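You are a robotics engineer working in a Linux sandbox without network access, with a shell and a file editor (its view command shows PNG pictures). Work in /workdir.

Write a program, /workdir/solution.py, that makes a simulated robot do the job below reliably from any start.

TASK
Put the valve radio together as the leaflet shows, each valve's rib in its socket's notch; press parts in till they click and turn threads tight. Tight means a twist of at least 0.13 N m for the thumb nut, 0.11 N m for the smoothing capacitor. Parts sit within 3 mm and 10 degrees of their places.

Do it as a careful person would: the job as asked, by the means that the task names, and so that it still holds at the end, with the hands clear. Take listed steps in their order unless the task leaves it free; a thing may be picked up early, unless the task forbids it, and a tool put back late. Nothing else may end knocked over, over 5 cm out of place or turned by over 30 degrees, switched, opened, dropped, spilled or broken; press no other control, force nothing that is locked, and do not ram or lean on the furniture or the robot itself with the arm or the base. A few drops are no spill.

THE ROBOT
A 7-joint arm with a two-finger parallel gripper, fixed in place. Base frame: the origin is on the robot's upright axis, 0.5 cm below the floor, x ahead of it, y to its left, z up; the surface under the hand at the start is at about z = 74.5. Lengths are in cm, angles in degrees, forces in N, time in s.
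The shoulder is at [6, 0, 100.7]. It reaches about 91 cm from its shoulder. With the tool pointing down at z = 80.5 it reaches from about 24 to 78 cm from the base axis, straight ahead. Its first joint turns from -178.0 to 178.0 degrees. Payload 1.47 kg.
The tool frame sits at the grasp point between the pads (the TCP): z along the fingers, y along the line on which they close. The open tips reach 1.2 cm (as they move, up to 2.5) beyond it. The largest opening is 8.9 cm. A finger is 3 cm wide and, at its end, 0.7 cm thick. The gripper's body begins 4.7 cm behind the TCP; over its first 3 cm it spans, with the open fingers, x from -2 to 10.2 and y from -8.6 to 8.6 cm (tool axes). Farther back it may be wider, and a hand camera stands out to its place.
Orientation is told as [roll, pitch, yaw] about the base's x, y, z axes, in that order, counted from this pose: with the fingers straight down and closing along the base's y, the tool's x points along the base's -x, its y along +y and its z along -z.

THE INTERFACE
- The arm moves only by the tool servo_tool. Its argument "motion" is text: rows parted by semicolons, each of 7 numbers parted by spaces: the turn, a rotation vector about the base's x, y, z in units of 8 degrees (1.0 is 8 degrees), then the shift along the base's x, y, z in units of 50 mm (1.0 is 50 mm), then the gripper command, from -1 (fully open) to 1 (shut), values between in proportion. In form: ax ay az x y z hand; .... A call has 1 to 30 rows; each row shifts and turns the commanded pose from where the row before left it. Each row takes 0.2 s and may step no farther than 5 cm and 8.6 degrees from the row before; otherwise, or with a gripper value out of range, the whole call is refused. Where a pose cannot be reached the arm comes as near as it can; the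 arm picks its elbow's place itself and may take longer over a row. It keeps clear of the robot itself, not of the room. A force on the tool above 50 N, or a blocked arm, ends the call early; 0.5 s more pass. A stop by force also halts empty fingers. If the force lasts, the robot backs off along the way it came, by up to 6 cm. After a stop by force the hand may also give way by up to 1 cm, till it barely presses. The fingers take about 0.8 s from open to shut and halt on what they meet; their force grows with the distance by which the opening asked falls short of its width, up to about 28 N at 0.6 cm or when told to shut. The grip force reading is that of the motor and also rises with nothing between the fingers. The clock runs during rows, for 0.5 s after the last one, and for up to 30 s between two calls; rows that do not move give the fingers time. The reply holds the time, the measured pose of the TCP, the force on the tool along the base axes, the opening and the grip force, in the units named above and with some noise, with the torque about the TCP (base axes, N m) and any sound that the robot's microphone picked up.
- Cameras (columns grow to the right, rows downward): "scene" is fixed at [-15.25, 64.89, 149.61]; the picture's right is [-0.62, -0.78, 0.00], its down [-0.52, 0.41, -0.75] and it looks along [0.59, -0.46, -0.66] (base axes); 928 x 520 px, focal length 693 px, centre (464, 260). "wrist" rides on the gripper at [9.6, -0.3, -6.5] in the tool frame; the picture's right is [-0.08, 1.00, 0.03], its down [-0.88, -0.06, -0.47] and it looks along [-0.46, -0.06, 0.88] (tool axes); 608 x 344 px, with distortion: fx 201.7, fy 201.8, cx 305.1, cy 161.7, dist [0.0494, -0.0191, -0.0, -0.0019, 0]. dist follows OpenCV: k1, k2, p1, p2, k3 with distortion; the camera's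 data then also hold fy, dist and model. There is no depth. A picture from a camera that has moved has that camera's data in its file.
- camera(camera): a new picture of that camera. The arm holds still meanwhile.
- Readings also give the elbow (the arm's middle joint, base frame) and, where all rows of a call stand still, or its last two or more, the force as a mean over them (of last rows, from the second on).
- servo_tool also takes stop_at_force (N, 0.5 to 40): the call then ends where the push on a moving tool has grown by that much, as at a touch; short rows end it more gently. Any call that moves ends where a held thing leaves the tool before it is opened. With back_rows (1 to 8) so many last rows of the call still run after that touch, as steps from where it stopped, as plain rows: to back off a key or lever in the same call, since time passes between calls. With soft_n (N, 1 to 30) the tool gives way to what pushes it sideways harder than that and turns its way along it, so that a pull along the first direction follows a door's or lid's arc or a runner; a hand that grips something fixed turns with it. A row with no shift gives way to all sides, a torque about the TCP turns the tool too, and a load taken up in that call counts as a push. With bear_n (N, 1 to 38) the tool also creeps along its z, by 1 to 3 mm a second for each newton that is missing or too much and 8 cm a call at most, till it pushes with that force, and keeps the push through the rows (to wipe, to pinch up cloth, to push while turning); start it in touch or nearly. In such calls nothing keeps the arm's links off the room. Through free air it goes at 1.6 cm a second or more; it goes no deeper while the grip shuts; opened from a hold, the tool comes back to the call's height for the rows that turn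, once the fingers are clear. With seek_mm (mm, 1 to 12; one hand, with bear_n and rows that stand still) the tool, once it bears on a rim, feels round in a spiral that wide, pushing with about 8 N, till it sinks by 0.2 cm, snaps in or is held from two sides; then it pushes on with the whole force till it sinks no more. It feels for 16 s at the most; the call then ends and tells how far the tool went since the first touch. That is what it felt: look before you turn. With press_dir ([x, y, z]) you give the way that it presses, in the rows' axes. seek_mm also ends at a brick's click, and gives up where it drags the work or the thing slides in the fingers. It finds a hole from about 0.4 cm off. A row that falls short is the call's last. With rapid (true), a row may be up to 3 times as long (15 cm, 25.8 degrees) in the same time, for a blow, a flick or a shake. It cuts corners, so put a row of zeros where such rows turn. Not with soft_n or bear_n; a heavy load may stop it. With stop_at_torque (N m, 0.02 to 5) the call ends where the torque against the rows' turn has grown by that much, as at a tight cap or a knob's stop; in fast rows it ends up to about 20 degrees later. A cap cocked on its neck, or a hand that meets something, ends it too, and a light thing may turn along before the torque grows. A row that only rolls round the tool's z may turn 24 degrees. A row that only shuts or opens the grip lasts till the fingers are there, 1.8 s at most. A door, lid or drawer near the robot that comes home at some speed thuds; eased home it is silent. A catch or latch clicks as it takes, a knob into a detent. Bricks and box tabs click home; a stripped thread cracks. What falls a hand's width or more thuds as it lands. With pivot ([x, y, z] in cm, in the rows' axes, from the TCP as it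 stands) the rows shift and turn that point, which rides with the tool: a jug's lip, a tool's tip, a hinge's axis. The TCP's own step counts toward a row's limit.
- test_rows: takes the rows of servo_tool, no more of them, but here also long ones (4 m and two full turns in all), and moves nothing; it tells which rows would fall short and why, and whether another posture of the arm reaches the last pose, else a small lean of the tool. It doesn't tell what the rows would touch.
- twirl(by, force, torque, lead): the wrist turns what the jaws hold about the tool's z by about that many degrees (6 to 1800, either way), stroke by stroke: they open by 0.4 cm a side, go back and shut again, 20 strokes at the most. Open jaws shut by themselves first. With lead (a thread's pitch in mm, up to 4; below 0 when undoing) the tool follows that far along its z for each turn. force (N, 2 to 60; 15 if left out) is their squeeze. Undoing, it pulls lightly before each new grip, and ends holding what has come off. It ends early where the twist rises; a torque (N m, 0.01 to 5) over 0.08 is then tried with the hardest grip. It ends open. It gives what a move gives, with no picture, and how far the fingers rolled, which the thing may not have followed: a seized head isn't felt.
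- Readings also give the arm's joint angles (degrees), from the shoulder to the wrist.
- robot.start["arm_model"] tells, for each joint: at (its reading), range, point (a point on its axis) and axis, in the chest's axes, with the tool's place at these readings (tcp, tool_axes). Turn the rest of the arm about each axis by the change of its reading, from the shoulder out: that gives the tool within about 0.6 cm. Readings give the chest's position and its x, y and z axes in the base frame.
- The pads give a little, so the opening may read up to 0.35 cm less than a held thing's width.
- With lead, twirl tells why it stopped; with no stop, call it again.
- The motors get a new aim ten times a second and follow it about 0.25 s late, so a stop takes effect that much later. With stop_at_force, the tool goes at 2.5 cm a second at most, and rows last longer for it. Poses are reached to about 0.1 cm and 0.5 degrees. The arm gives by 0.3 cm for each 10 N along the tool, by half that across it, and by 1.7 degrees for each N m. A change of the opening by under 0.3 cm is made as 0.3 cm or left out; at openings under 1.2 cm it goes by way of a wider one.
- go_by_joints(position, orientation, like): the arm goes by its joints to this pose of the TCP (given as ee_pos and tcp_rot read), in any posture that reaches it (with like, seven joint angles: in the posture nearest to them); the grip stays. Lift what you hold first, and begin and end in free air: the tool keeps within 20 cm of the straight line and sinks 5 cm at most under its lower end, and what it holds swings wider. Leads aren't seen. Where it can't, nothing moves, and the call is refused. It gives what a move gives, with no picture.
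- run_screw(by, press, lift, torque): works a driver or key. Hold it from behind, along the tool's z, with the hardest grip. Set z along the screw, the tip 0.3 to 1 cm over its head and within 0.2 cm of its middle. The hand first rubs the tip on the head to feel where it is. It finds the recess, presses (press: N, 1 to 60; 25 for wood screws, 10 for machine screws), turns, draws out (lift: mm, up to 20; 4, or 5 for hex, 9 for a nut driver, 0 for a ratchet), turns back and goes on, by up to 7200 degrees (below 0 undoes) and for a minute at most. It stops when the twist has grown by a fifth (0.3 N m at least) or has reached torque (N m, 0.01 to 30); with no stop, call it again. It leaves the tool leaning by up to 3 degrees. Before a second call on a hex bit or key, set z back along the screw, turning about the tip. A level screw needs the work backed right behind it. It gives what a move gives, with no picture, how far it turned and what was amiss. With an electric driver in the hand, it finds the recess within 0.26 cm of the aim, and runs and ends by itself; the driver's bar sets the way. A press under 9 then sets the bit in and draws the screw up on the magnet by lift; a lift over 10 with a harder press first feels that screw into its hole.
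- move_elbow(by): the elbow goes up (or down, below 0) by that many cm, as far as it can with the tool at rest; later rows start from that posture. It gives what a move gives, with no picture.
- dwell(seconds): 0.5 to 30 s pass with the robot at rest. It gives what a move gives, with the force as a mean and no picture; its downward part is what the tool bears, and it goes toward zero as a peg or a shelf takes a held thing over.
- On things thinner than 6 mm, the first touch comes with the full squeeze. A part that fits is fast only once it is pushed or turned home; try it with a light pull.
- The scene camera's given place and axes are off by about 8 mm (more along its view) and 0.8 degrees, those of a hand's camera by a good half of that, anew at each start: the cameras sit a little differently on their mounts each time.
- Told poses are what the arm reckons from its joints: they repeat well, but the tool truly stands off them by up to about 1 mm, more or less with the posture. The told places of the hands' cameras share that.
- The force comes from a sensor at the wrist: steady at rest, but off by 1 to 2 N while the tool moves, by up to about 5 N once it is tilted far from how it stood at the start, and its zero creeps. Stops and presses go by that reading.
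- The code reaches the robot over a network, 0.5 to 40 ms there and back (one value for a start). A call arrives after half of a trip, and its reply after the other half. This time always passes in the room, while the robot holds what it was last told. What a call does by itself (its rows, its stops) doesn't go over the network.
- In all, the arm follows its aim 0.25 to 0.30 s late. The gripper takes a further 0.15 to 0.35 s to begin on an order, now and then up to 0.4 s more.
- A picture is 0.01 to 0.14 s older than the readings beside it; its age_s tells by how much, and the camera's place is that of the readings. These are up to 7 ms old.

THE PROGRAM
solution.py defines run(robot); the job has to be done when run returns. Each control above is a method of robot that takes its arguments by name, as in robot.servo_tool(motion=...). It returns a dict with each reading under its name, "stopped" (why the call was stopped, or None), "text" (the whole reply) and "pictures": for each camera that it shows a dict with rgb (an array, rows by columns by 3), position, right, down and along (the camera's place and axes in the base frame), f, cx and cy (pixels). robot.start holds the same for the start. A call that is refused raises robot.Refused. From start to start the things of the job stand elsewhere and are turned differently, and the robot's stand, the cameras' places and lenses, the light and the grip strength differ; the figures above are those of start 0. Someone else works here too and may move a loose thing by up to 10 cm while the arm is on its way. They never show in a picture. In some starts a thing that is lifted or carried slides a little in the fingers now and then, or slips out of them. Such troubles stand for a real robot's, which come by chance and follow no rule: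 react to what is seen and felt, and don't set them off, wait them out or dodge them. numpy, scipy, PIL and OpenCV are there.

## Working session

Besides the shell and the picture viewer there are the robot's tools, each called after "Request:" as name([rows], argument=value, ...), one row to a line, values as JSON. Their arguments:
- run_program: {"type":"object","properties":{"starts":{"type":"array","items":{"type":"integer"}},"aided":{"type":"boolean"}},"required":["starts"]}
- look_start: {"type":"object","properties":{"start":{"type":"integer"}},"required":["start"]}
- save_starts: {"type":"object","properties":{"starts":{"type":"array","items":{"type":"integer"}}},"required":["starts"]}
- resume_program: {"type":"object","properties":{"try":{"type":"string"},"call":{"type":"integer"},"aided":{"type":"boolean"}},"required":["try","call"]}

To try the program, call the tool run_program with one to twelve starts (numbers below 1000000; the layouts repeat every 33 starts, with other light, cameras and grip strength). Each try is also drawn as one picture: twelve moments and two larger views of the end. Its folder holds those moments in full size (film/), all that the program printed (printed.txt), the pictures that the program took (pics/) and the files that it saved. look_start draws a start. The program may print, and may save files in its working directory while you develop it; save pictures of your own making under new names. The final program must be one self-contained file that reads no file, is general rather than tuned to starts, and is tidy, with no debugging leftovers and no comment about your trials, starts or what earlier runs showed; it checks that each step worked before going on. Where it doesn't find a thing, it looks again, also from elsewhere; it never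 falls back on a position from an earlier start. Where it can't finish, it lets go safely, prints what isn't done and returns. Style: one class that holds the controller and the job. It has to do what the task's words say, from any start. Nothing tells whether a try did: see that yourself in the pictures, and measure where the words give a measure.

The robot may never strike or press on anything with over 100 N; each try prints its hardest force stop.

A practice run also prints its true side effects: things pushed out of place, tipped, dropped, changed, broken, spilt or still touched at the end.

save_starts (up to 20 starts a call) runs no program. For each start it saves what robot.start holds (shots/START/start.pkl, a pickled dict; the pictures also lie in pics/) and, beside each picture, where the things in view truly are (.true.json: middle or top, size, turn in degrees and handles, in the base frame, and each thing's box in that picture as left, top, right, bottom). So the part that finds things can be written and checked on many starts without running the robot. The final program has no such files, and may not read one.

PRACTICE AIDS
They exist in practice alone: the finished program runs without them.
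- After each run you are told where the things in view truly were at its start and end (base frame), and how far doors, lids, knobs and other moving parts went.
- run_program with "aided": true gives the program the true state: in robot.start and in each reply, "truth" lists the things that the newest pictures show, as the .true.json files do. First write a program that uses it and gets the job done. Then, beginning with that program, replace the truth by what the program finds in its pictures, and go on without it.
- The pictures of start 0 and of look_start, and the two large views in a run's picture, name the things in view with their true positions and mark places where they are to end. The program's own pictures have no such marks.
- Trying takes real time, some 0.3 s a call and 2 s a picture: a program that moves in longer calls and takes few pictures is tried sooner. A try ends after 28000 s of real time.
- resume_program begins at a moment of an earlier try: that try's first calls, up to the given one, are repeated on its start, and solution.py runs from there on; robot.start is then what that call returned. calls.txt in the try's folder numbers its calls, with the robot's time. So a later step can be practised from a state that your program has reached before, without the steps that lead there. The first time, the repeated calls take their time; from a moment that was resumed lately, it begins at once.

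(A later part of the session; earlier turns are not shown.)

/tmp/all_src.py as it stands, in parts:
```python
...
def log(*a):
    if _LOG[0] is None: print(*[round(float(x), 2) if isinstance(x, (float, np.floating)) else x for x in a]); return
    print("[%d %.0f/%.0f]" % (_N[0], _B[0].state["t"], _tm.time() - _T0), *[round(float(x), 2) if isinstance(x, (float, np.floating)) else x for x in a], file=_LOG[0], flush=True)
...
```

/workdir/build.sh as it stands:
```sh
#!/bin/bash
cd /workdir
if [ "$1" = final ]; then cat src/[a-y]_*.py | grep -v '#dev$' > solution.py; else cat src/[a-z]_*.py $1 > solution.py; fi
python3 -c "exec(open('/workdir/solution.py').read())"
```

```bash
cd /workdir && ./build.sh; cat > dev/drops.py <<'E'
import re,glob,sys,collections
T=collections.Counter(); F=collections.Counter()
for d in sorted(glob.glob('/workdir/runs/%s*'%sys.argv[1])):
    cur=None; out=[]
    for l in open(d+'/log.txt'):
        m=re.match(r'\[(\d+) [\d/]+\] (DROP|DONE|TROUBLE|GIVE UP|CRASH) ?(.*)',l)
        if not m: continue
        n,k,r=m.groups()
        if k=='DROP':
            cur=[r.split()[0][:4]+'@'+n]; out.append(cur); T[r.split()[0]]+=1; kind=r.split()[0]
        elif cur and k=='TROUBLE' and 'on purpose' not in r:
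            w=re.sub(r'\[.*','',r); w=re.sub(r'.*row \d+: ','',w).split(';')[0]; w=re.sub(r'\b(the|there|is|its|%s)\b ?'%kind,'',w).strip()[:20]
            if cur[-1].split(' ',1)[-1].rstrip('+')==w: cur[-1]+='+'
            else: cur.append(n+' '+w)
        elif k=='GIVE UP' and cur: cur.append('**'+n+' '+re.sub(r'\[.*','',r)[:46]); F[kind]+=1
    print(d[-2:],' || '.join(', '.join(c) for c in out if len(c)>1))
print({k:(F[k],T[k]) for k in T})
E
python3 dev/drops.py 019
```

```text
57 grey@144, 172 no way to grip++, 211 fingers met somethin, 223 no way to grip+, **234 ('grey',) there is no way to grip the grey , 242 no way to grip++, 281 fingers met somethin || red@422, 450 no way to grip+++++, **505 ('red',) there is no way to grip the red  || shie@970, **1257 ('shield',) the shield was not found  || nut@2285, 2427 not in fingers as it, 2503 fingers met somethin, 2528 not in fingers as it, 2597 fingers met somethin+++, **2665 ('nut',) the fingers met something beside the  || knob@2684, 2732 no way to grip
58 grey@153, 255 has been moved || shie@816, 959 fingers met somethin+, 1027 does not go into sea+++, **1199 ('shield',) the shield does not go into its se || can@1362, 1392 not in fingers as it+++++, **1407 ('can',) the can is not in the fingers as it s, 1421 capacitor has been m, 1438 fingers met somethin, 1454 capacitor has been m, 1470 fingers met somethin+++, **1550 ('capacitor',) the fingers met something besid, 1563 fuse has been moved, 1580 fingers met somethin+++++, **1666 ('fuse',) the fingers met something beside the, 1688 plug not in fingers ++++++, **1706 ('plug',) the plug is not in the fingers as it || nut@1796, 1845 no way to grip++, 2095 held thing left tool, 2143 not in fingers as it, 2188 fingers met somethin, 2205 no way to grip+, **2216 ('nut',)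 there is no way to grip the nut  || knob@2347, 2542 has been moved, 2703 no way to grip++, **2919 ('knob',) the knob was not found 
59 gold@544, 572 fingers met somethin+++++, **657 ('gold',) the fingers met something beside the || clea@714, 742 no way to grip+++++, **797 ('clear',) there is no way to grip the clear  || shie@813, 886 has been moved || can@1081, 1184 does not go into sea+++++, **1450 ('can',) the can does not go into its seat  || capa@1491, 1513 no way to grip+++++, **1569 ('capacitor',) there is no way to grip the cap || fuse@1585, 1707 held thing left tool || nut@1894, 1945 fingers met somethin++, 2100 held thing left tool, 2132 fingers met somethin+++, **2193 ('nut',) the fingers met something beside the  || knob@2209, 2265 no way to grip++++++, **2331 ('knob',) there is no way to grip the knob 
60 shie@763, 853 does not go into sea, 856 a move fell short+, 863 something in way of++, **871 ('shield',) something is in the way of the shi, **1054 ('shield',) the shield was not found  || dial@1845, 1905 no way to grip+++++, **1962 ('dial',) there is no way to grip the dial  || knob@2288, 2419 does not go into sea+++++, **2680 ('knob',) the knob does not go into its seat  || knob@2701, 2844 does not go into sea+++++, **3106 ('knob',) the knob does not go into its seat 
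61 shie@932, 1040 does not go into sea+++++, **1322 ('shield',) the shield does not go into its se || dial@2201, 2259 's pointer was not s++, 2297 fingers met somethin, 2314 's pointer was not s+, **2325 ('dial',) the dial's pointer was not seen  || nut@2503, 2543 no way to grip+++++, **2602 ('nut',) there is no way to grip the nut  || knob@2640, 2723 no way to grip++++++, **2797 ('knob',) there is no way to grip the knob 
62 clea@723, 727 not in fingers as it+++++, **742 ('clear',) the clear is not in the fingers as , 761 shield has been move || shie@813, **1098 ('shield',) the shield was not found  || capa@1466, 1559 held thing left tool || dial@2062, 2133 fingers met somethin, 2144 's pointer was not s++++, **2188 ('dial',) the dial's pointer was not seen  || nut@2204, 2322 no way to grip++++++, **2393 ('nut',) there is no way to grip the nut  || knob@2409, 2551 does not go into sea+++++, **2816 ('knob',) the knob does not go into its seat  || knob@2837, 3027 not in fingers as it+++++, **3042 ('knob',) the knob is not in the fingers as it
63 gold@521, 669 no way to grip || shie@891, **1119 ('shield',) the shield was not found , 1134 fingers met somethin || dial@1777, 1834 no way to grip nut || nut@1941, 1995 fingers met somethin+++, 2097 not in fingers as it, 2131 fingers met somethin, **2131 ('nut',) the fingers met something beside the , 2140 no way to grip knob
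64 clea@607, 635 no way to grip+++++, **693 ('clear',) there is no way to grip the clear  || shie@710, 810 does not go into sea+, 871 a move fell short+++, **880 ('shield',) a move fell short , 884 a move fell short, 888 something in way of+++++, **908 ('shield',) something is in the way of the shi, 913 force on tool passed, 948 can has been moved || capa@1214, **1375 ('capacitor',) the capacitor was not found  || fuse@1391, 1489 not in fingers as it, 1520 has been moved+, 1553 not in fingers as it+, 1631 no way to grip, **1631 ('fuse',) there is no way to grip the fuse , 1780 plug does not stay a++++++, **2695 ('plug',) the plug does not stay as it is put  || dial@2711, 2733 's pointer was not s, 2749 fingers met somethin+, 2776 's pointer was not s, 2792 fingers met somethin+, **2810 ('dial',) the fingers met something beside the || nut@2829, 3243 fingers met somethin, 3265 has been moved, 3291 not in fingers as it, 3324 fingers met somethin+, 3375 not in fingers as it, 3407 fingers met somethin, **3407 ('nut',) the fingers met something beside the  || knob@3425, 3489 does not go into sea+++++, **3752 ('knob',) the knob does not go into its seat  || knob@3773, 3849 no way to grip+++++, **3904 ('knob',) there is no way to grip the knob 
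{'grey': (1, 14), 'red': (1, 8), 'gold': (1, 8), 'clear': (3, 8), 'shield': (9, 11), 'can': (5, 14), 'capacitor': (2, 7), 'fuse': (2, 7), 'plug': (0, 5), 'dial': (4, 8), 'nut': (7, 10), 'knob': (9, 13)}
```

```bash
cd /workdir && wc -l src/*.py && cat src/a_geometry.py src/b_models.py
```

```text
    96 src/a_geometry.py
   226 src/b_models.py
   201 src/c_vision.py
   162 src/d_find.py
   122 src/e_arm.py
   316 src/f_motion.py
    78 src/g_survey.py
   172 src/h_parts.py
   358 src/i_handle.py
   247 src/y_job.py
    55 src/z_dev.py
  2033 total
"""Assembles the valve radio in the order of its leaflet.

Things are found by matching simple solid models to the hand camera's pictures.
A part that lies on its side is stood up first, then taken from above and mounted.
Lengths are in cm, angles in degrees, poses are 4 x 4 matrices in the base frame.
"""
import collections
import functools
import itertools
from types import SimpleNamespace as Record

import cv2
import numpy as np
from scipy import ndimage
from scipy.spatial.transform import Rotation

# ---------------------------------------------------------------- geometry

X, Y, Z = np.eye(3)
DOWN = np.diag([-1.0, 1.0, -1.0, 1.0])
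inv = np.linalg.inv


def norm(v):
    return np.linalg.norm(v, axis=-1)


def unit(v):
    v = np.asarray(v, float)
    return v / np.maximum(norm(v), 1e-12)[..., None]


def wrap(angle):
    return (angle + 180) % 360 - 180


def heading(v):
    return np.degrees(np.arctan2(v[..., 1], v[..., 0]))


def lean(v):
    """The angle between a unit vector and the upright."""
    return np.degrees(np.arccos(np.clip(v[..., 2], -1, 1)))


def shift(v):
    v = np.asarray(v, float)
    pose = np.tile(np.eye(4), v.shape[:-1] + (1, 1))
    pose[..., :3, 3] = v
    return pose


def turn(axis, angle=1.0):
    """The rotation(s) by the rotation vector axis * angle."""
    vec = np.asarray(axis, float) * np.asarray(angle, float)[..., None]
    pose = shift(0 * vec)
    matrices = Rotation.from_rotvec(vec.reshape(-1, 3), degrees=True).as_matrix()
    pose[..., :3, :3] = matrices.reshape(vec.shape + (3,))
    return pose


def grow(scale):
    return np.diag([scale, scale, scale, 1.0])


def apply(pose, points):
    return np.asarray(points) @ pose[:3, :3].T + pose[:3, 3]


def distance(a, b):
    return norm((a - b)[..., :3, 3])


def turn_between(a, b):
    """The rotation vector(s), in base axes, from pose a to pose b."""
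    change = b[..., :3, :3] @ np.swapaxes(a[..., :3, :3], -1, -2)
    return Rotation.from_matrix(change).as_rotvec(degrees=True)


def turned(pose, axis, angle=1.0, about=None):
    """The pose turned round a base axis through a point (its own origin by default)."""
    about = pose[..., :3, 3] if about is None else np.asarray(about)
    return shift(about) @ turn(axis, angle) @ shift(-about) @ pose


def blend(a, b, share):
    share = np.asarray(share, float)
    way = (b[..., :3, 3] - a[..., :3, 3]) * share[..., None]
    return shift(way) @ turned(a, turn_between(a, b), share)


def combos(*choices):
    """All combinations of the choices, as one array per choice."""
    return np.array(list(itertools.product(*choices)), float).T


# ---------------------------------------------------------------- models of the kit

# A colour's tones are logarithms: of its brightness, of red to green, and of yellow to blue.
TONE_MIX = np.float32([[1 / 3, 1, 0.5], [1 / 3, -1, 0.5], [1 / 3, 0, -1]])
# The range of each material's tones under white light. "mixed" marks what has no telling colour.
PAINTS = {
    "table": ((4.85, 5.55), (-0.03, 0.03), (-0.04, 0.04)),
    "deck": ((4.54, 5.34), (-0.04, 0.04), (-0.06, 0.06)),
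    "black": ((3.00, 4.35), (-0.12, 0.30), (-0.25, 0.60)),
    "brown": ((3.10, 4.45), (-0.08, 0.40), (-0.20, 0.55)),
    "white": ((5.10, 5.70), (-0.06, 0.06), (-0.15, 0.07)),
    "slate": ((4.50, 5.20), (-0.08, 0.04), (-0.20, 0.00)),
    "grey": ((4.10, 5.10), (-0.10, 0.06), (-0.22, 0.03)),
    "red": ((3.65, 5.05), (0.50, 1.80), (0.05, 1.50)),
    "gold": ((4.00, 5.35), (0.03, 0.40), (0.42, 2.10)),
    "brass": ((4.00, 5.60), (-0.02, 0.38), (0.30, 1.90)),
    "gilt": ((4.00, 5.90), (-0.06, 0.38), (0.16, 1.70)),
    "bore": ((3.00, 4.60), (-0.10, 0.60), (-0.10, 1.40)),
    "copper": ((3.85, 5.45), (0.22, 0.85), (0.33, 2.10)),
    "blue": ((3.75, 5.40), (-1.00, -0.06), (-1.50, -0.22)),
    "green": ((3.50, 5.10), (-1.00, -0.10), (-0.15, 0.55)),
    "cream": ((5.05, 5.70), (-0.04, 0.09), (-0.03, 0.24)),
    "steel": ((4.75, 5.70), (-0.05, 0.05), (-0.15, 0.07)),
    "glass": ((4.50, 5.40), (-0.05, 0.05), (-0.08, 0.08)),
    "anode": ((4.10, 4.90), (-0.06, 0.06), (-0.12, 0.08)),
    "wood": ((4.55, 5.35), (0.05, 0.32), (0.17, 0.58)),
    "mixed": ((3.00, 5.60), (-1.00, 1.00), (-1.00, 1.00)),
}
PAINT = {name: number for number, name in enumerate(PAINTS)}
PALE = ("table", "white", "cream", "steel", "anode", "mixed")
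RANGES = np.float32(list(PAINTS.values()))
COLOURS = np.exp(RANGES.mean(2) @ inv(TONE_MIX)) - 20


def lathe(paint, *profile, at=(0, 0)):
    """A surface of revolution through points (radius, height)."""
    return [("cone", PAINT[paint], (*at, *a, *b)) for a, b in zip(profile, profile[1:])]


def rod(paint, radius, low, high, at=(0, 0)):
    return lathe(paint, (0, low), (radius, low), (radius, high), (0, high), at=at)


def spot(paint, radius, height, at=(0, 0)):
    return lathe(paint, (radius, height + 0.015), (0, height + 0.015), at=at)


def brick(paint, length, width, low, high, at=(0, 0)):
    return [("box", PAINT[paint], (*at, (low + high) / 2, length / 2, width / 2, (high - low) / 2))]


def solid(pieces, spacing=0.2):
    """A model made of pieces, with sample points and tangents along its creases."""
    model = Record(spacing=spacing)
    for form in ("cone", "box"):
        chosen = [piece for piece in pieces if piece[0] == form]
        setattr(model, form, np.array([piece[2] for piece in chosen], float).reshape(-1, 6))
        setattr(model, form + "_paint", np.array([piece[1] for piece in chosen], int))
    points, tangents = [], []
    rims = np.concatenate([model.cone[:, :4], model.cone[:, [0, 1, 4, 5]]])
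    for x, y, radius, z in np.unique(rims[rims[:, 2] > 0], axis=0):
        spin = turn(Z, np.linspace(0, 360, int(6.3 * radius / spacing) + 4, endpoint=False))
        points.append(spin[:, :3, 0] * radius + (x, y, z))
        tangents.append(spin[:, :3, 1])
    for box, axis, u, v in itertools.product(model.box, range(3), (-1, 1), (-1, 1)):
        along = np.linspace(-1, 1, int(2 * box[3 + axis] / spacing) + 2)[1:-1]
        corner = np.roll(np.c_[along, 0 * along + u, 0 * along + v], axis, 1)
        points.append(box[:3] + corner * box[3:])
        tangents.append(0 * corner + np.eye(3)[axis])
    model.points, model.tangents = np.concatenate(points), np.concatenate(tangents)
    model.low, model.high = model.points.min(0), model.points.max(0)
    model.middle = (model.low + model.high) / 2
    model.cone[model.cone[:, 3] == model.cone[:, 5], 5] += 0.005
    return model


DECK = 4.0
SOCKETS = [("grey", (-14.6, 6.8)), ("grey", (-8.2, 6.8)), ("red", (-1.8, 6.8)),
           ("gold", (4.6, 6.8)), ("clear", (13.4, 0.0))]
FRAMES = [(-11.4, 0.5), (-5.0, 0.5)]
BOSS, SELECTOR, FUSE_CLIP = (1.4, 0.5), (7.0, 0.5), (13.5, -6.6)
POSTS = [(-15.6, -6.2), (7.6, -6.2)]
SPINDLES = [(-10.8, -6.2), (2.8, -6.2)]
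LAMPS = [(-6.2, -6.2), (-1.8, -6.2)]
TRANSFORMER, DIAL = (13.8, 6.8), (-4.0, -6.2)
BLOCK_TOP, REST_TOP = 1.5, 1.27
BLOCK_HOLES = {"capacitor": (6.0, 2.2), "plug": (-0.2, -2.2)}


def chassis_model():
    pieces = brick("deck", 36, 20, 0, DECK)
    pieces += brick("black", 5.96, 3.34, DECK, 9.37, TRANSFORMER)
    pieces += brick("black", 3.4, 5.15, 5.05, 8.35, TRANSFORMER)
    for kind, (x, y) in SOCKETS:
        pieces += spot({"grey": "slate", "clear": "black"}.get(kind, kind), 2.4, DECK, (x, y))
        pieces += lathe("brown", (1.68, DECK), (1.68, 5.16), (1.33, 5.1), (1.3, DECK), at=(x, y))
        pieces += brick("white", 0.47, 1.42, DECK, DECK + 0.03, (x, y - 2.39))
    for x, y in FRAMES:
        for side in (-1.275, 1.275):
            pieces += brick("brown", 3, 0.45, DECK, 4.82, (x, y + side))
            pieces += brick("brown", 0.45, 3, DECK, 4.82, (x + side, y))
    pieces += lathe("brown", (1.3, DECK), (1.3, 4.97), (0.84, 4.9), (0.85, DECK), at=BOSS)
    pieces += rod("brown", 1.38, DECK, 4.9, SELECTOR)
    pieces += brick("brown", 4.8, 1.8, DECK, 4.33, FUSE_CLIP)
    for side in (-1, 1):
        x, y = FUSE_CLIP
        pieces += brick("brass", 0.6, 1.2, 4.33, 4.8, (x + 1.38 * side, y))
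        pieces += brick("brass", 0.22, 0.8, 4.33, 5.23, (x + 2.09 * side, y))
        for end in (-1.38, 1.38):
            pieces += brick("brass", 0.6, 0.26, 4.33, 5.25, (x + end, y + 0.71 * side))
    for post, spindle, lamp in zip(POSTS, SPINDLES, LAMPS):
        pieces += rod("brass", 0.585, DECK, 7.4, post) + rod("steel", 0.23, 7.4, 8.8, post)
        pieces += rod("steel", 1.1, DECK, 5.4, spindle) + rod("brass", 0.3, 5.4, 9.3, spindle)
        pieces += rod("brass", 0.59, DECK, 5, lamp) + rod("white", 0.63, 5.1, 6.15, lamp)
    return solid(pieces, 0.55)


def valve_model(paint, length, *bulb):
    pieces = rod("black", 1.2, 0, 2.2) + lathe(paint, (1.2, 2.2), *bulb, (0.02, length))
    if paint == "glass":
        pieces += spot("anode", 1.19, 2.2) + rod("mixed", 0.45, 2.2, 3.6)
        pieces += rod("anode", 0.76, 3.6, 6.3) + rod("mixed", 1.05, 6.3, 6.4)
    return solid(pieces)


def block_model():
    pieces = brick("wood", 17, 9.6, 0, BLOCK_TOP)
    pieces += spot("brown", 0.87, BLOCK_TOP, BLOCK_HOLES["capacitor"])
    pieces += spot("brown", 1.0, BLOCK_TOP, BLOCK_HOLES["plug"])
    for side in (-1.2, 1.2):
        pieces += brick("wood", 3.0, 0.6, BLOCK_TOP, 1.95, (-6.5, side))
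    return solid(pieces, 0.4)


def dial_model():
    pieces = brick("brown", 26, 4.8, 0, 0.5) + brick("mixed", 12, 3.8, 0.4, 0.51)
    for x, _ in POSTS + SPINDLES:
        pieces += spot("black", 0.36, 0.5, (x - DIAL[0], 0))
    return solid(pieces, 0.4)


MODELS = {
    "block": block_model(),
    "dial": dial_model(),
    "rest": solid(brick("wood", 15.8, 1.2, 0, 0.3) + brick("wood", 1.2, 6, 0, REST_TOP, (-8.5, 0))
                  + brick("wood", 1.2, 6, 0, REST_TOP, (8.5, 0)), 0.4),
    "chassis": chassis_model(),
    "leaflet": solid(brick("white", 46, 32, -0.5, 0.3, (0, 16)), 2),
    "grey": valve_model("grey", 5.8, (1.28, 3.1), (1.33, 4.5), (1.1, 5.2), (0.55, 5.7)),
    "red": valve_model("red", 6.8, (1.46, 3.1), (1.5, 5.5), (1.09, 6.43), (0.45, 6.77)),
    "gold": valve_model("gold", 7.6, (1.6, 3.27), (1.65, 6.3), (1.29, 7.15), (0.5, 7.55)),
    "clear": valve_model("glass", 8.6, (1.7, 4.2), (1.8, 5.6), (1.25, 7.8), (0.8, 8.4)),
    "rib": solid(rod("black", 1.2, 0, 2.2) + brick("white", 0.4, 0.4, 0.02, 2.18, (0, -1.39))
                 + lathe("mixed", (1.2, 2.2), (1.65, 3.3), (1.65, 6), (0, 6)), 0.12),
    "shield": solid(rod("steel", 1.88, 0, 6.6) + spot("black", 0.89, 6.6)),
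    "can": solid(brick("brown", 2, 2, 0, 0.8) + brick("copper", 2.94, 2.7, 0.82, 6.03)
                 + brick("copper", 2.7, 2.94, 0.82, 6.03) + spot("anode", 0.36, 6.03)),
    "capacitor": solid(rod("steel", 0.8, 0, 0.9) + spot("steel", 1.2, 6.7)
                       + lathe("blue", (0, 0.9), (1.4, 0.9), (1.4, 6.5), (1.2, 6.7))),
    "plug": solid(rod("brass", 0.19, 0, 0.85, (-0.75, 0)) + rod("brass", 0.19, 0, 0.85, (0.75, 0))
                  + rod("green", 1.3, 0.85, 1.75) + brick("green", 2.15, 1.12, 1.75, 3.2), 0.15),
    "fuse": solid(rod("steel", 0.5, -1.85, -1) + lathe("white", (0.48, -1), (0.48, 1))
                  + rod("steel", 0.5, 1, 1.85), 0.15),
    "nut": solid(rod("gilt", 0.98, 0, 1.2) + spot("bore", 0.23, 1.2) + spot("bore", 0.23, -0.04),
                 0.12),
    "knob": solid(lathe("cream", (0, 0), (1.4, 0), (1.4, 1.6), (1.15, 1.9), (0, 1.9))
                  + spot("gilt", 0.7, 1.9) + spot("bore", 0.33, -0.04), 0.15),
}
VALVES = ("grey", "red", "gold", "clear")
# The leaflet's steps: a part's kind, and its place on the chassis.
STEPS = ([(kind, (*at, DECK)) for kind, at in SOCKETS]
         + [("shield", (*at, DECK)) for kind, at in SOCKETS if kind == "grey"]
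         + [("can", (*at, 4.06)) for at in FRAMES]
         + [("capacitor", (*BOSS, 4.1)), ("fuse", (*FUSE_CLIP, 5.3)), ("plug", (*SELECTOR, 4.15))]
         + [("dial", (*DIAL, 7.4))] + [("nut", (*at, 7.9)) for at in POSTS]
         + [("knob", (*at, 8.1)) for at in SPINDLES])
KIT = ["block"] + [kind for kind, _ in STEPS]
LARGE = ("block", "dial", "rest")
# The ways in which a part can rest, other than upright: its tilt and its roll about its own axis.
LYING = {"grey": [(89, 0)], "red": [(87, 0)], "gold": [(89, 0)], "clear": [(84, 0)],
         "can": [(90, 0)], "capacitor": [(90, 0), (180, 0)], "fuse": [(90, 0)],
         "plug": [(95, 0), (95, 45), (95, 90), (95, 135), (117, 0), (34, 0)]}
FALLEN = {"shield": [(90, 0)], "nut": [(90, 0)], "knob": [(90, 0), (180, 0)], "can": [(180, 0)]}
LEAST_GRADE = {"fuse": 0.2, "clear": 0.28, "knob": 0.28}
# How each part is handled: its width between the pads, the height on it of a grip from the side,
# the height of the finger tips in a grip from above, how deep it goes into its seat, how much of
# that may be left for pressing or turning, and the least turn after which it fits its seat again.
Form = collections.namedtuple("Form", "width side tips entry firm repeat")
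HANDLING = {
    "grey": Form(2.65, 3.9, 3.0, 1.16, 0.6, 360),
    "red": Form(3.0, 4.5, 3.6, 1.16, 0.6, 360),
    "gold": Form(3.3, 5.0, 4.3, 1.16, 0.6, 360),
    "clear": Form(3.6, 5.2, 4.6, 1.16, 0.6, 360),
    "shield": Form(3.77, 5.0, 4.4, 5.8, 0.6, 20),
    "can": Form(3.0, 4.4, 4.0, 0.76, 0.36, 90),
    "capacitor": Form(2.8, 5.0, 4.7, 0.87, 0.75, 20),
    "fuse": Form(3.7, 0.0, -0.05, 0.6, 0.8, 180),
    "plug": Form(2.6, 1.3, 1.95, 0.75, 0.45, 180),
    "dial": Form(4.8, 0.25, -0.3, 1.9, 0.6, 360),
    "nut": Form(1.87, 0.7, 0.25, 0.9, 0.65, 20),
    "knob": Form(2.8, 1.0, 0.4, 1.2, 0.65, 20),
}
CLICKING = (*VALVES, "can", "fuse", "plug", "knob")
TIGHT = {"nut": 0.13, "capacitor": 0.11}


def resting(kind, tilt=0, roll=0):
    """A part's pose at rest, with its middle over the origin."""
    model, pose = MODELS[kind], turn(X, tilt) @ turn(Z, roll)
    return shift([*-apply(pose, model.middle)[:2], -apply(pose, model.points)[:, 2].min()]) @ pose



def stances(kind, ground, fallen):
    """The poses in which a part may be found on a ground, each with its odds."""
    usual = [(0, 0)] * (kind != "fuse") + LYING.get(kind, [])
    for tilt, roll in usual + FALLEN.get(kind, []) * fallen:
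        lifts = [0.0]
        if kind == "dial":
            lifts = [0.0, REST_TOP, 3.5] if fallen else [REST_TOP]
        elif ground == "wood":
            lifts = [0.4 * (kind == "fuse") - 0.85 * (tilt == 0 and kind in BLOCK_HOLES)]
        for lift in lifts:
            yield shift(lift * Z) @ resting(kind, tilt, roll), 1 if (tilt, roll) in usual else 0.8
```

```bash
cd /workdir && cat src/c_vision.py src/d_find.py
```

```text
# ---------------------------------------------------------------- seeing

def project(lens, points):
    """The pixels of points given in the camera's frame."""
    k1, k2, p1, p2, k3 = lens.dist
    depth = np.maximum(points[..., 2], 1e-3)
    x, y = points[..., 0] / depth, points[..., 1] / depth
    r = x * x + y * y
    held = np.minimum(r, lens.rim)
    gain = 1 + held * (k1 + held * (k2 + held * k3))
    near = r <= lens.rim
    u = x * gain + near * (2 * p1 * x * y + p2 * (r + 2 * x * x))
    v = y * gain + near * (2 * p2 * x * y + p1 * (r + 2 * y * y))
    return np.stack([u, v], -1) * lens.focal + lens.centre


def lens_of(data):
    height, width = data["rgb"].shape[:2]
    lens = Record(focal=np.array([data["f"], data.get("fy", data["f"])]),
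                  centre=np.array([data["cx"], data["cy"]]), size=np.array([width, height]),
                  dist=np.array(data.get("dist", np.zeros(5))))
    radius = np.linspace(0, 3, 300)
    bent = radius * np.polyval([*lens.dist[[4, 1, 0]], 1], radius ** 2)
    lens.rim = radius[np.cumprod(np.gradient(bent, radius) > 0.6) > 0][-1] ** 2
    pixels = np.stack(np.meshgrid(np.arange(1.5, width, 4), np.arange(1.5, height, 4)), -1)
    flat = (pixels - lens.centre) / lens.focal
    flat = unit(flat) * np.interp(norm(flat), np.maximum.accumulate(bent), radius)[..., None]
    lens.rays = np.dstack([flat, np.ones(flat.shape[:2])])
    return lens


def in_frame(lens, points, border=2):
    pixels = project(lens, points)
    ahead = np.hypot(points[..., 0], points[..., 1]) < points[..., 2] * np.sqrt(lens.rim)
    return ahead & np.all((pixels >= border) & (pixels <= lens.size - 1 - border), -1)


def read(image, pixels):
    """The image's values at a two-dimensional array of pixels."""
    return cv2.remap(image, pixels.astype(np.float32), None, cv2.INTER_LINEAR,
                     borderMode=cv2.BORDER_REPLICATE)


def cone_hits(cones, origin, rays):
    x, y, r0, z0, r1, z1 = cones.T
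    slope = (r1 - r0) / (z1 - z0)
    dx, dy, dz = rays.T[..., None]
    x, y, radius = origin[0] - x, origin[1] - y, r0 + slope * (origin[2] - z0)
    a = dx * dx + dy * dy - (slope * dz) ** 2
    b = x * dx + y * dy - radius * slope * dz
    with np.errstate(invalid="ignore", divide="ignore"):
        root = np.sqrt(b * b - a * (x * x + y * y - radius * radius))
        depth = np.stack([-b - root, -b + root]) / a
        z = origin[2] + depth * dz
        return np.where((depth > 0) & ((z - z0) * (z - z1) <= 0), depth, np.inf).min(0)


def box_hits(boxes, origin, rays):
    enter, leave = 0.0, np.inf
    for axis in range(3):
        rate = 1 / (rays[:, axis, None] + 1e-12)
        middle, half = (boxes[:, axis] - origin[axis]) * rate, boxes[:, 3 + axis] * np.abs(rate)
        enter, leave = np.maximum(enter, middle - half), np.minimum(leave, middle + half)
    return np.where(enter < leave, enter, np.inf)


def cast(scene, rays):
    """Depth, paint and owner of what rays meet in a scene of (model, pose in the camera)."""
    depth = np.full(len(rays), np.inf)
    paint, owner = np.zeros(len(rays), int), np.full(len(rays), -1)
    for number, (model, pose) in enumerate(scene):
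        back = inv(pose)
        origin, local = back[:3, 3], rays @ back[:3, :3].T
        hull = np.r_[model.middle, model.high - model.middle + 0.1][None]
        near = np.flatnonzero(box_hits(hull, origin, local)[:, 0] < depth)
        if len(near):
            hits = np.c_[cone_hits(model.cone, origin, local[near]),
                         box_hits(model.box, origin, local[near])]
            paints = np.r_[model.cone_paint, model.box_paint]
            hits[:, paints == PAINT["glass"]] = np.inf
            front = hits.min(1) < depth[near]
            near, hits = near[front], hits[front]
            depth[near], owner[near] = hits.min(1), number
            paint[near] = paints[hits.argmin(1)]
    return depth, paint, owner


def outline(model, eye):
    """Points and tangents on a model's creases and on its silhouette from an eye point."""
    points, tangents = [model.points], [model.tangents]
    for x, y, r0, z0, r1, z1 in model.cone[np.abs(model.cone[:, 5] - model.cone[:, 3]) > 0.1]:
        away = np.hypot(eye[0] - x, eye[1] - y)
        radius = r0 + (r1 - r0) / (z1 - z0) * (eye[2] - z0)
        if abs(radius) < away:
            share = np.linspace(0, 1, int(np.hypot(r1 - r0, z1 - z0) / model.spacing) + 3)[1:-1]
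            for side in (-1, 1):
                angle = np.arctan2(eye[1] - y, eye[0] - x) + side * np.arccos(radius / away)
                out = np.array([np.cos(angle), np.sin(angle), 0])
                a, b = out * r0 + (x, y, z0), out * r1 + (x, y, z1)
                points.append(a + share[:, None] * (b - a))
                tangents.append(np.tile(unit(b - a), (len(share), 1)))
    return np.concatenate(points), np.concatenate(tangents)


def visible_edges(lens, model, pose, others, palette):
    """The model's edges that should show as a change of colour."""
    points, tangents = outline(model, inv(pose)[:3, 3])
    keep = in_frame(lens, apply(pose, points), 6)
    points, tangents = points[keep], tangents[keep] @ pose[:3, :3].T
    seen = apply(pose, points)
    pixel = unit(np.cross(seen, tangents)) * norm(seen)[:, None] / lens.focal[0]
    scene = [(model, pose)] + others
    sides = [cast(scene, seen + pixel * step) for step in (-0.06, 0.06)]
    nearest = np.minimum(sides[0][0], sides[1][0])
    before, after = sides[0][1], sides[1][1]
    keep = (np.abs(nearest - 1) * norm(seen) < 0.25) & (palette.trust[before, after] > 0)
    keep = np.flatnonzero(keep & (norm(np.cross(unit(seen), unit(tangents))) > 0.25))
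    for step, paint in ((-1.2, before), (1.2, after)):
        keep = keep[cast(scene, seen[keep] + pixel[keep] * step)[1] == paint[keep]]
    seen = seen[keep]
    pixels = project(lens, seen)
    along = unit(project(lens, seen + 0.01 * tangents[keep]) - pixels)
    across = along[:, ::-1] * (1, -1)
    across *= np.sign(np.sum((project(lens, seen + pixel[keep]) - pixels) * across, 1))[:, None]
    return Record(points=points[keep], pixels=pixels, along=along, across=across,
                  before=before[keep], after=after[keep])


def find_edges(image, edges, palette, reach):
    """Looks across each expected edge for its change of colour; notes where and how clear it is."""
    steps = np.arange(-reach - 2, reach + 2.1, 0.5)
    line = edges.pixels[:, None] + edges.across[:, None] * steps[:, None]
    colours = sum(read(image, line + edges.along[:, None] * side) for side in (-1, 0, 1)) / 3
    profile = np.einsum("nsc,nc->ns", colours, palette.change[edges.before, edges.after])
    slope = ndimage.gaussian_filter1d(profile, 1.6, axis=1, order=1, mode="nearest") * 2
    edges.trust = palette.trust[edges.before, edges.after]
    slope = np.where(edges.trust[:, None] < 1, np.abs(slope), slope)
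    left, middle, right = slope[:, 3:-5], slope[:, 4:-4], slope[:, 5:-3]
    peaks = np.where((middle >= left) & (middle > right), np.clip(middle, 0, 0.25), 0)
    best = (np.arange(len(peaks)), (peaks * (1 - 0.5 * (steps[4:-4] / reach) ** 2)).argmax(1))
    bend = np.maximum(2 * middle[best] - left[best] - right[best], 1e-6)
    offset = steps[4:-4][best[1]] + np.clip(0.25 * (right[best] - left[best]) / bend, -0.3, 0.3)
    edges.found = edges.pixels + edges.across * offset[:, None]
    edges.weight = np.clip((peaks[best] - 0.03) / 0.08, 0, 1)


def fit_edges(pictures, model, place, others, spread, palette, reaches=(6, 3, 2)):
    """Finds the numbers x for which place(x, picture) lays the model's edges on the pictures'.

    spread tells how far each number may stray from zero; others holds, for each picture, the
    things that may hide the model. Gives x, the share of edges found and the doubt left in x.
    """
    spread = np.asarray(spread, float)
    x = np.zeros(len(spread))
    for reach in reaches:
        views = []
        for picture, scene in zip(pictures, others):
            edges = visible_edges(picture.lens, model, place(x, picture), scene, palette)
            if len(edges.points):
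                find_edges(picture.image, edges, palette, reach)
                views.append((picture, edges))
        if sum(len(edges.points) for _, edges in views) < 8:
            return Record(x=x, support=0.0, doubt=spread, views=views)
        trust = np.concatenate([edges.trust for _, edges in views])
        clarity = np.concatenate([edges.weight for _, edges in views]) * trust

        def misses(values):
            return np.concatenate([
                np.sum((project(p.lens, apply(place(values, p), e.points)) - e.found) * e.across, 1)
                for p, e in views])

        miss = misses(x)
        slopes = np.array([misses(x + step) - miss for step in np.diag(spread * 1e-3)]).T * 1e3
        move = np.zeros(len(x))
        for width in np.geomspace(reach, max(0.6, reach / 4), 8):
            weight = clarity / (1 + ((miss + slopes @ move) / width) ** 2) ** 2
            stiffness = slopes.T @ (slopes * weight[:, None]) + np.eye(len(x))
            move = -np.linalg.solve(stiffness, slopes.T @ (weight * miss) + x / spread)
        x = x + move * spread
    support = np.sum(clarity / (1 + (misses(x) / 1.2) ** 4)) / (trust.sum() + 3)
    return Record(x=x, support=support, doubt=np.sqrt(np.diag(inv(stiffness))) * spread, views=views)


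def palette_of(colours):
    """For each pair of paints, the mix of channels that tells them apart, and how well it does.

    Between paints that look alike, any step of brightness will do, but is trusted less.
    """
    shade = colours * np.diff(RANGES[:, 0]) * 0.28
    scatter = shade[:, :, None] * shade[:, None] + 8.0 ** 2 * np.eye(3) + 8.0 ** 2
    step = colours[None] - colours[:, None]
    change = np.linalg.solve(scatter[None] + scatter[:, None], step[..., None])[..., 0]
    contrast = np.sqrt(np.sum(change * step, -1))
    change /= np.maximum(contrast, 1e-3)[..., None] ** 2
    change[contrast < 1.1] = 1 / 150
    trust = np.where(contrast < 1.1, 0.25, 1.0) * (1 - np.eye(len(colours)))
    exact = np.array([{"mixed": 0, "anode": 0.3}.get(paint, 1) for paint in PAINTS])
    trust *= np.outer(exact, exact)
    return Record(colours=colours, change=change, contrast=contrast * (trust > 0), trust=trust)


def sample(picture, image, points):
    """An image's values at points of the room, and whether the picture shows those points."""
    seen = apply(inv(picture.pose), points)
    pixels = project(picture.lens, seen)
    ahead = np.hypot(seen[..., 0], seen[..., 1]) < seen[..., 2] * np.sqrt(picture.lens.rim)
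    return read(image, pixels), ahead & (read(picture.cover, pixels) < points[..., 2] + 1.5)


def plan_view(pictures, images, points, sharpness=8):
    """Blends the images at points of the room, favouring views from straight above."""
    total, weights = 0.0, 1e-12
    for picture, image in zip(pictures, images):
        values, shown = sample(picture, image, points)
        weight = shown * unit(picture.pose[:3, 3] - points)[..., 2] ** sharpness
        total, weights = total + values.T * weight.T, weights + weight
    return np.ascontiguousarray((total / weights.T).T, np.float32), weights


def level_grid(middle, half, step, height):
    ticks = np.arange(-round(half / step), round(half / step) + 1) * step
    x, y = np.meshgrid(ticks + middle[0], ticks + middle[1])
    return np.stack([x, y, 0 * x + height], -1)


def tones(rgb):
    return np.log(np.float32(rgb) + 20) @ TONE_MIX


def commonest(colours):
    """The colour that most of the colours are near to."""
    colours = colours[::len(colours) // 600 + 1]
    shades = tones(colours) / (0.2, 0.03, 0.04)
    near = norm(shades[:, None] - shades) < 1
    return np.median(colours[near[near.sum(1).argmax()]], 0)


def spot_chassis(pictures, middle, table_height, palette):
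    """The rough pose of the chassis, by its pattern from above, and how well that matches."""
    step = 0.5
    x, y = np.meshgrid(np.arange(-17.5, 17.6, step), np.arange(-9.5, 9.6, step))
    rays = np.c_[x.ravel(), y.ravel(), np.full(x.size, -200.0)]
    paints = cast([(MODELS["chassis"], shift(-204 * Z) @ grow(0.975))], rays)[1].reshape(x.shape)
    pattern = cv2.GaussianBlur(tones(palette.colours[paints]), None, 1.2)
    grid = level_grid(middle, 90, step, table_height + DECK)
    plan = cv2.GaussianBlur(tones(plan_view(pictures, [p.image for p in pictures], grid)[0]), None, 1.2)
    plan, pattern = (image - cv2.GaussianBlur(image, None, 5) for image in (plan, pattern))
    grain = np.float32(np.indices(plan.shape).sum(0) % 2) * 0.04  # keeps blank areas from matching
    centre, found = len(grid) // 2, []
    for angle in range(0, 360, 4):
        spun = cv2.warpAffine(plan, cv2.getRotationMatrix2D((centre, centre), angle, 1), None) + grain
        _, score, _, corner = cv2.minMaxLoc(cv2.matchTemplate(spun, pattern, cv2.TM_CCOEFF_NORMED))
        offset = (np.array(corner) - centre) * step + (17.5, 9.5)
        found.append((score, shift([*middle[:2], table_height]) @ turn(Z, angle) @ shift([*offset, 0])))
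    return max(found, key=lambda entry: entry[0])


def spot_leaflet(pictures, chassis):
    """The leaning sheet behind the chassis: the plane on which the pictures agree best."""
    u, v = np.meshgrid(np.arange(-60.0, 61), np.arange(1.0, 31))
    sheet = np.stack([u, v, 0 * u], -1)
    greys = [cv2.GaussianBlur(tones(picture.image)[..., 0], None, 1.5) for picture in pictures]

    def judge(angle, gap):
        pose = chassis @ shift(gap * Y) @ turn(Z, angle) @ turn(X, 60)
        prints = []
        for picture, grey in zip(pictures, greys):
            values, shown = sample(picture, grey, apply(pose, sheet))
            prints.append(np.tanh(8 * (values - cv2.GaussianBlur(values, None, 2))) * shown)
        agreement = sum(a * b for a, b in itertools.combinations(prints, 2)).mean(0)
        agreement = ndimage.gaussian_filter1d(ndimage.uniform_filter1d(agreement, 43), 2)
        return agreement.max(), angle, gap, pose @ shift(u[0, agreement.argmax()] * X)

    def best(angles, gaps):
        return max(map(judge, *combos(angles, gaps)), key=lambda entry: entry[0])

    _, angle, gap, _ = best(range(-44, 45, 4), np.arange(12, 48, 1.2))
    score, _, _, pose = best(angle + np.arange(-4, 5), gap + np.arange(-1.2, 1.3, 0.3))
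    return score, pose


def likeness_chart(table):
    """For each paint and each colour code, from 0 to 1: how well they suit each other."""
    shades = tones(combos(*[range(2, 256, 4)] * 3).T)

    def within(low, high):
        depth = np.minimum(shades - low, high - shades) / np.float32([0.3, 0.07, 0.1])
        return np.clip(depth + 0.5, 0, 1).prod(1)

    bare = within(tones(table) - (0.5, 0.045, 0.06), tones(table) + (0.2, 0.045, 0.09))
    return np.float32([bare] + [within(*ranges.T) for ranges in RANGES[1:]])


def colour_codes(colours):
    return np.int32(np.clip(colours / 4, 0, 63)) @ np.int32([4096, 64, 1])


def stencils(kind, pose, step, contrast):
    """For each telling paint of a resting part: its height, and its patch against its surround."""
    model = MODELS[kind]
    grid = level_grid((0, 0), norm(model.high - model.middle) + 1, step, -300)
    depth, paints, _ = cast([(model, shift(-300 * Z) @ pose)], grid.reshape(-1, 3))
    heights, paints = 300 * (1 - depth.reshape(grid.shape[:2])), paints.reshape(grid.shape[:2])
    for paint in np.unique(paints[(contrast[paints] > 0) & (paints > 0)]):
        patch = paints == paint
        away = ndimage.distance_transform_edt(~patch) * step
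        ring = (away > 0.35) & (away < 1.1) & (paints != PAINT["mixed"])
        rim = patch & ~ndimage.binary_erosion(patch)
        weight = np.sqrt(patch.sum()) * np.clip(contrast[paint] - 1, 0.1, 1)
        yield paint, heights[rim].mean(), np.float32(patch / patch.sum() - ring / ring.sum()), weight


def propose(kind, rest, layer, grid, allowed, contrast, count):
    """The likeliest poses of a part; layer(paint, height) gives that paint's likeness on the grid."""
    step = grid[0, 1, 0] - grid[0, 0, 0]
    parts = list(stencils(kind, rest, step, contrast))
    angles, apart = np.arange(0, 360, 4 if kind in LARGE else 15), 50
    if norm(rest[:2, 2]) < 0.1 and kind not in LARGE:
        angles, apart = np.arange(0, HANDLING[kind].repeat if len(MODELS[kind].box) else 1, 22.5), 10
    scores = np.zeros((len(angles),) + grid.shape[:2], np.float32)
    for paint, height, stencil, weight in parts:
        for score, angle in zip(scores, angles):
            spin = cv2.getRotationMatrix2D((len(stencil) // 2,) * 2, -float(angle), 1)
            match = cv2.filter2D(layer(paint, round(height / 0.7) * 0.7), -1,
                                 cv2.warpAffine(stencil, spin, None))
            score += np.log(np.maximum(match, 0) + 0.1) * weight / sum(part[3] for part in parts)
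    scores = (np.exp(scores) - 0.1) * allowed
    for _ in range(count):
        _, row, column = np.unravel_index(scores.argmax(), scores.shape)
        near = norm(grid - grid[row, column]) < 2.5
        here, least = scores[:, near], max(0.1, 0.6 * scores.max())
        for _ in range(4 if kind in ("plug", "clear") or apart < 50 else 2):
            way, at = np.unravel_index(here.argmax(), here.shape)
            if here[way, at] > least:
                yield here[way, at], shift(grid[near][at]) @ turn(Z, angles[way]) @ rest
            here[np.abs(wrap(angles - angles[way])) < apart] = 0
        scores[:, near] = 0


def colours_seen(pictures, model, pose, others):
    """The paints that a model and the table round it should show, and the colours seen there."""
    paints, colours = [], []
    across = np.linspace(-1.1, 1.1, 30) * norm(model.high - model.middle)
    for picture, scene in zip(pictures, others):
        seen = inv(picture.pose) @ pose
        rays = apply(seen, model.middle) + combos(across, across, [0]).T
        _, paint, owner = cast([(model, seen)] + scene, rays)
        keep = in_frame(picture.lens, rays) & (owner <= 0)
        paints.append(paint[keep])
        colours.append(read(picture.image, project(picture.lens, rays)[None])[0, keep])
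    return np.concatenate(paints), np.concatenate(colours)


def agreement(paints, colours, chart):
    """How well the colours suit their paints; large and telling patches count most."""
    total, weights = 0.0, 1e-6
    for paint in set(paints) - {PAINT[name] for name in PALE}:
        codes = colour_codes(colours[paints == paint])
        likes = chart[paint, codes] * (1 - 0.85 * chart[PAINT["table"], codes])
        total, weights = total + likes.mean() * len(likes) ** 0.5, weights + len(likes) ** 0.5
    return total / weights if total else 0.5
```

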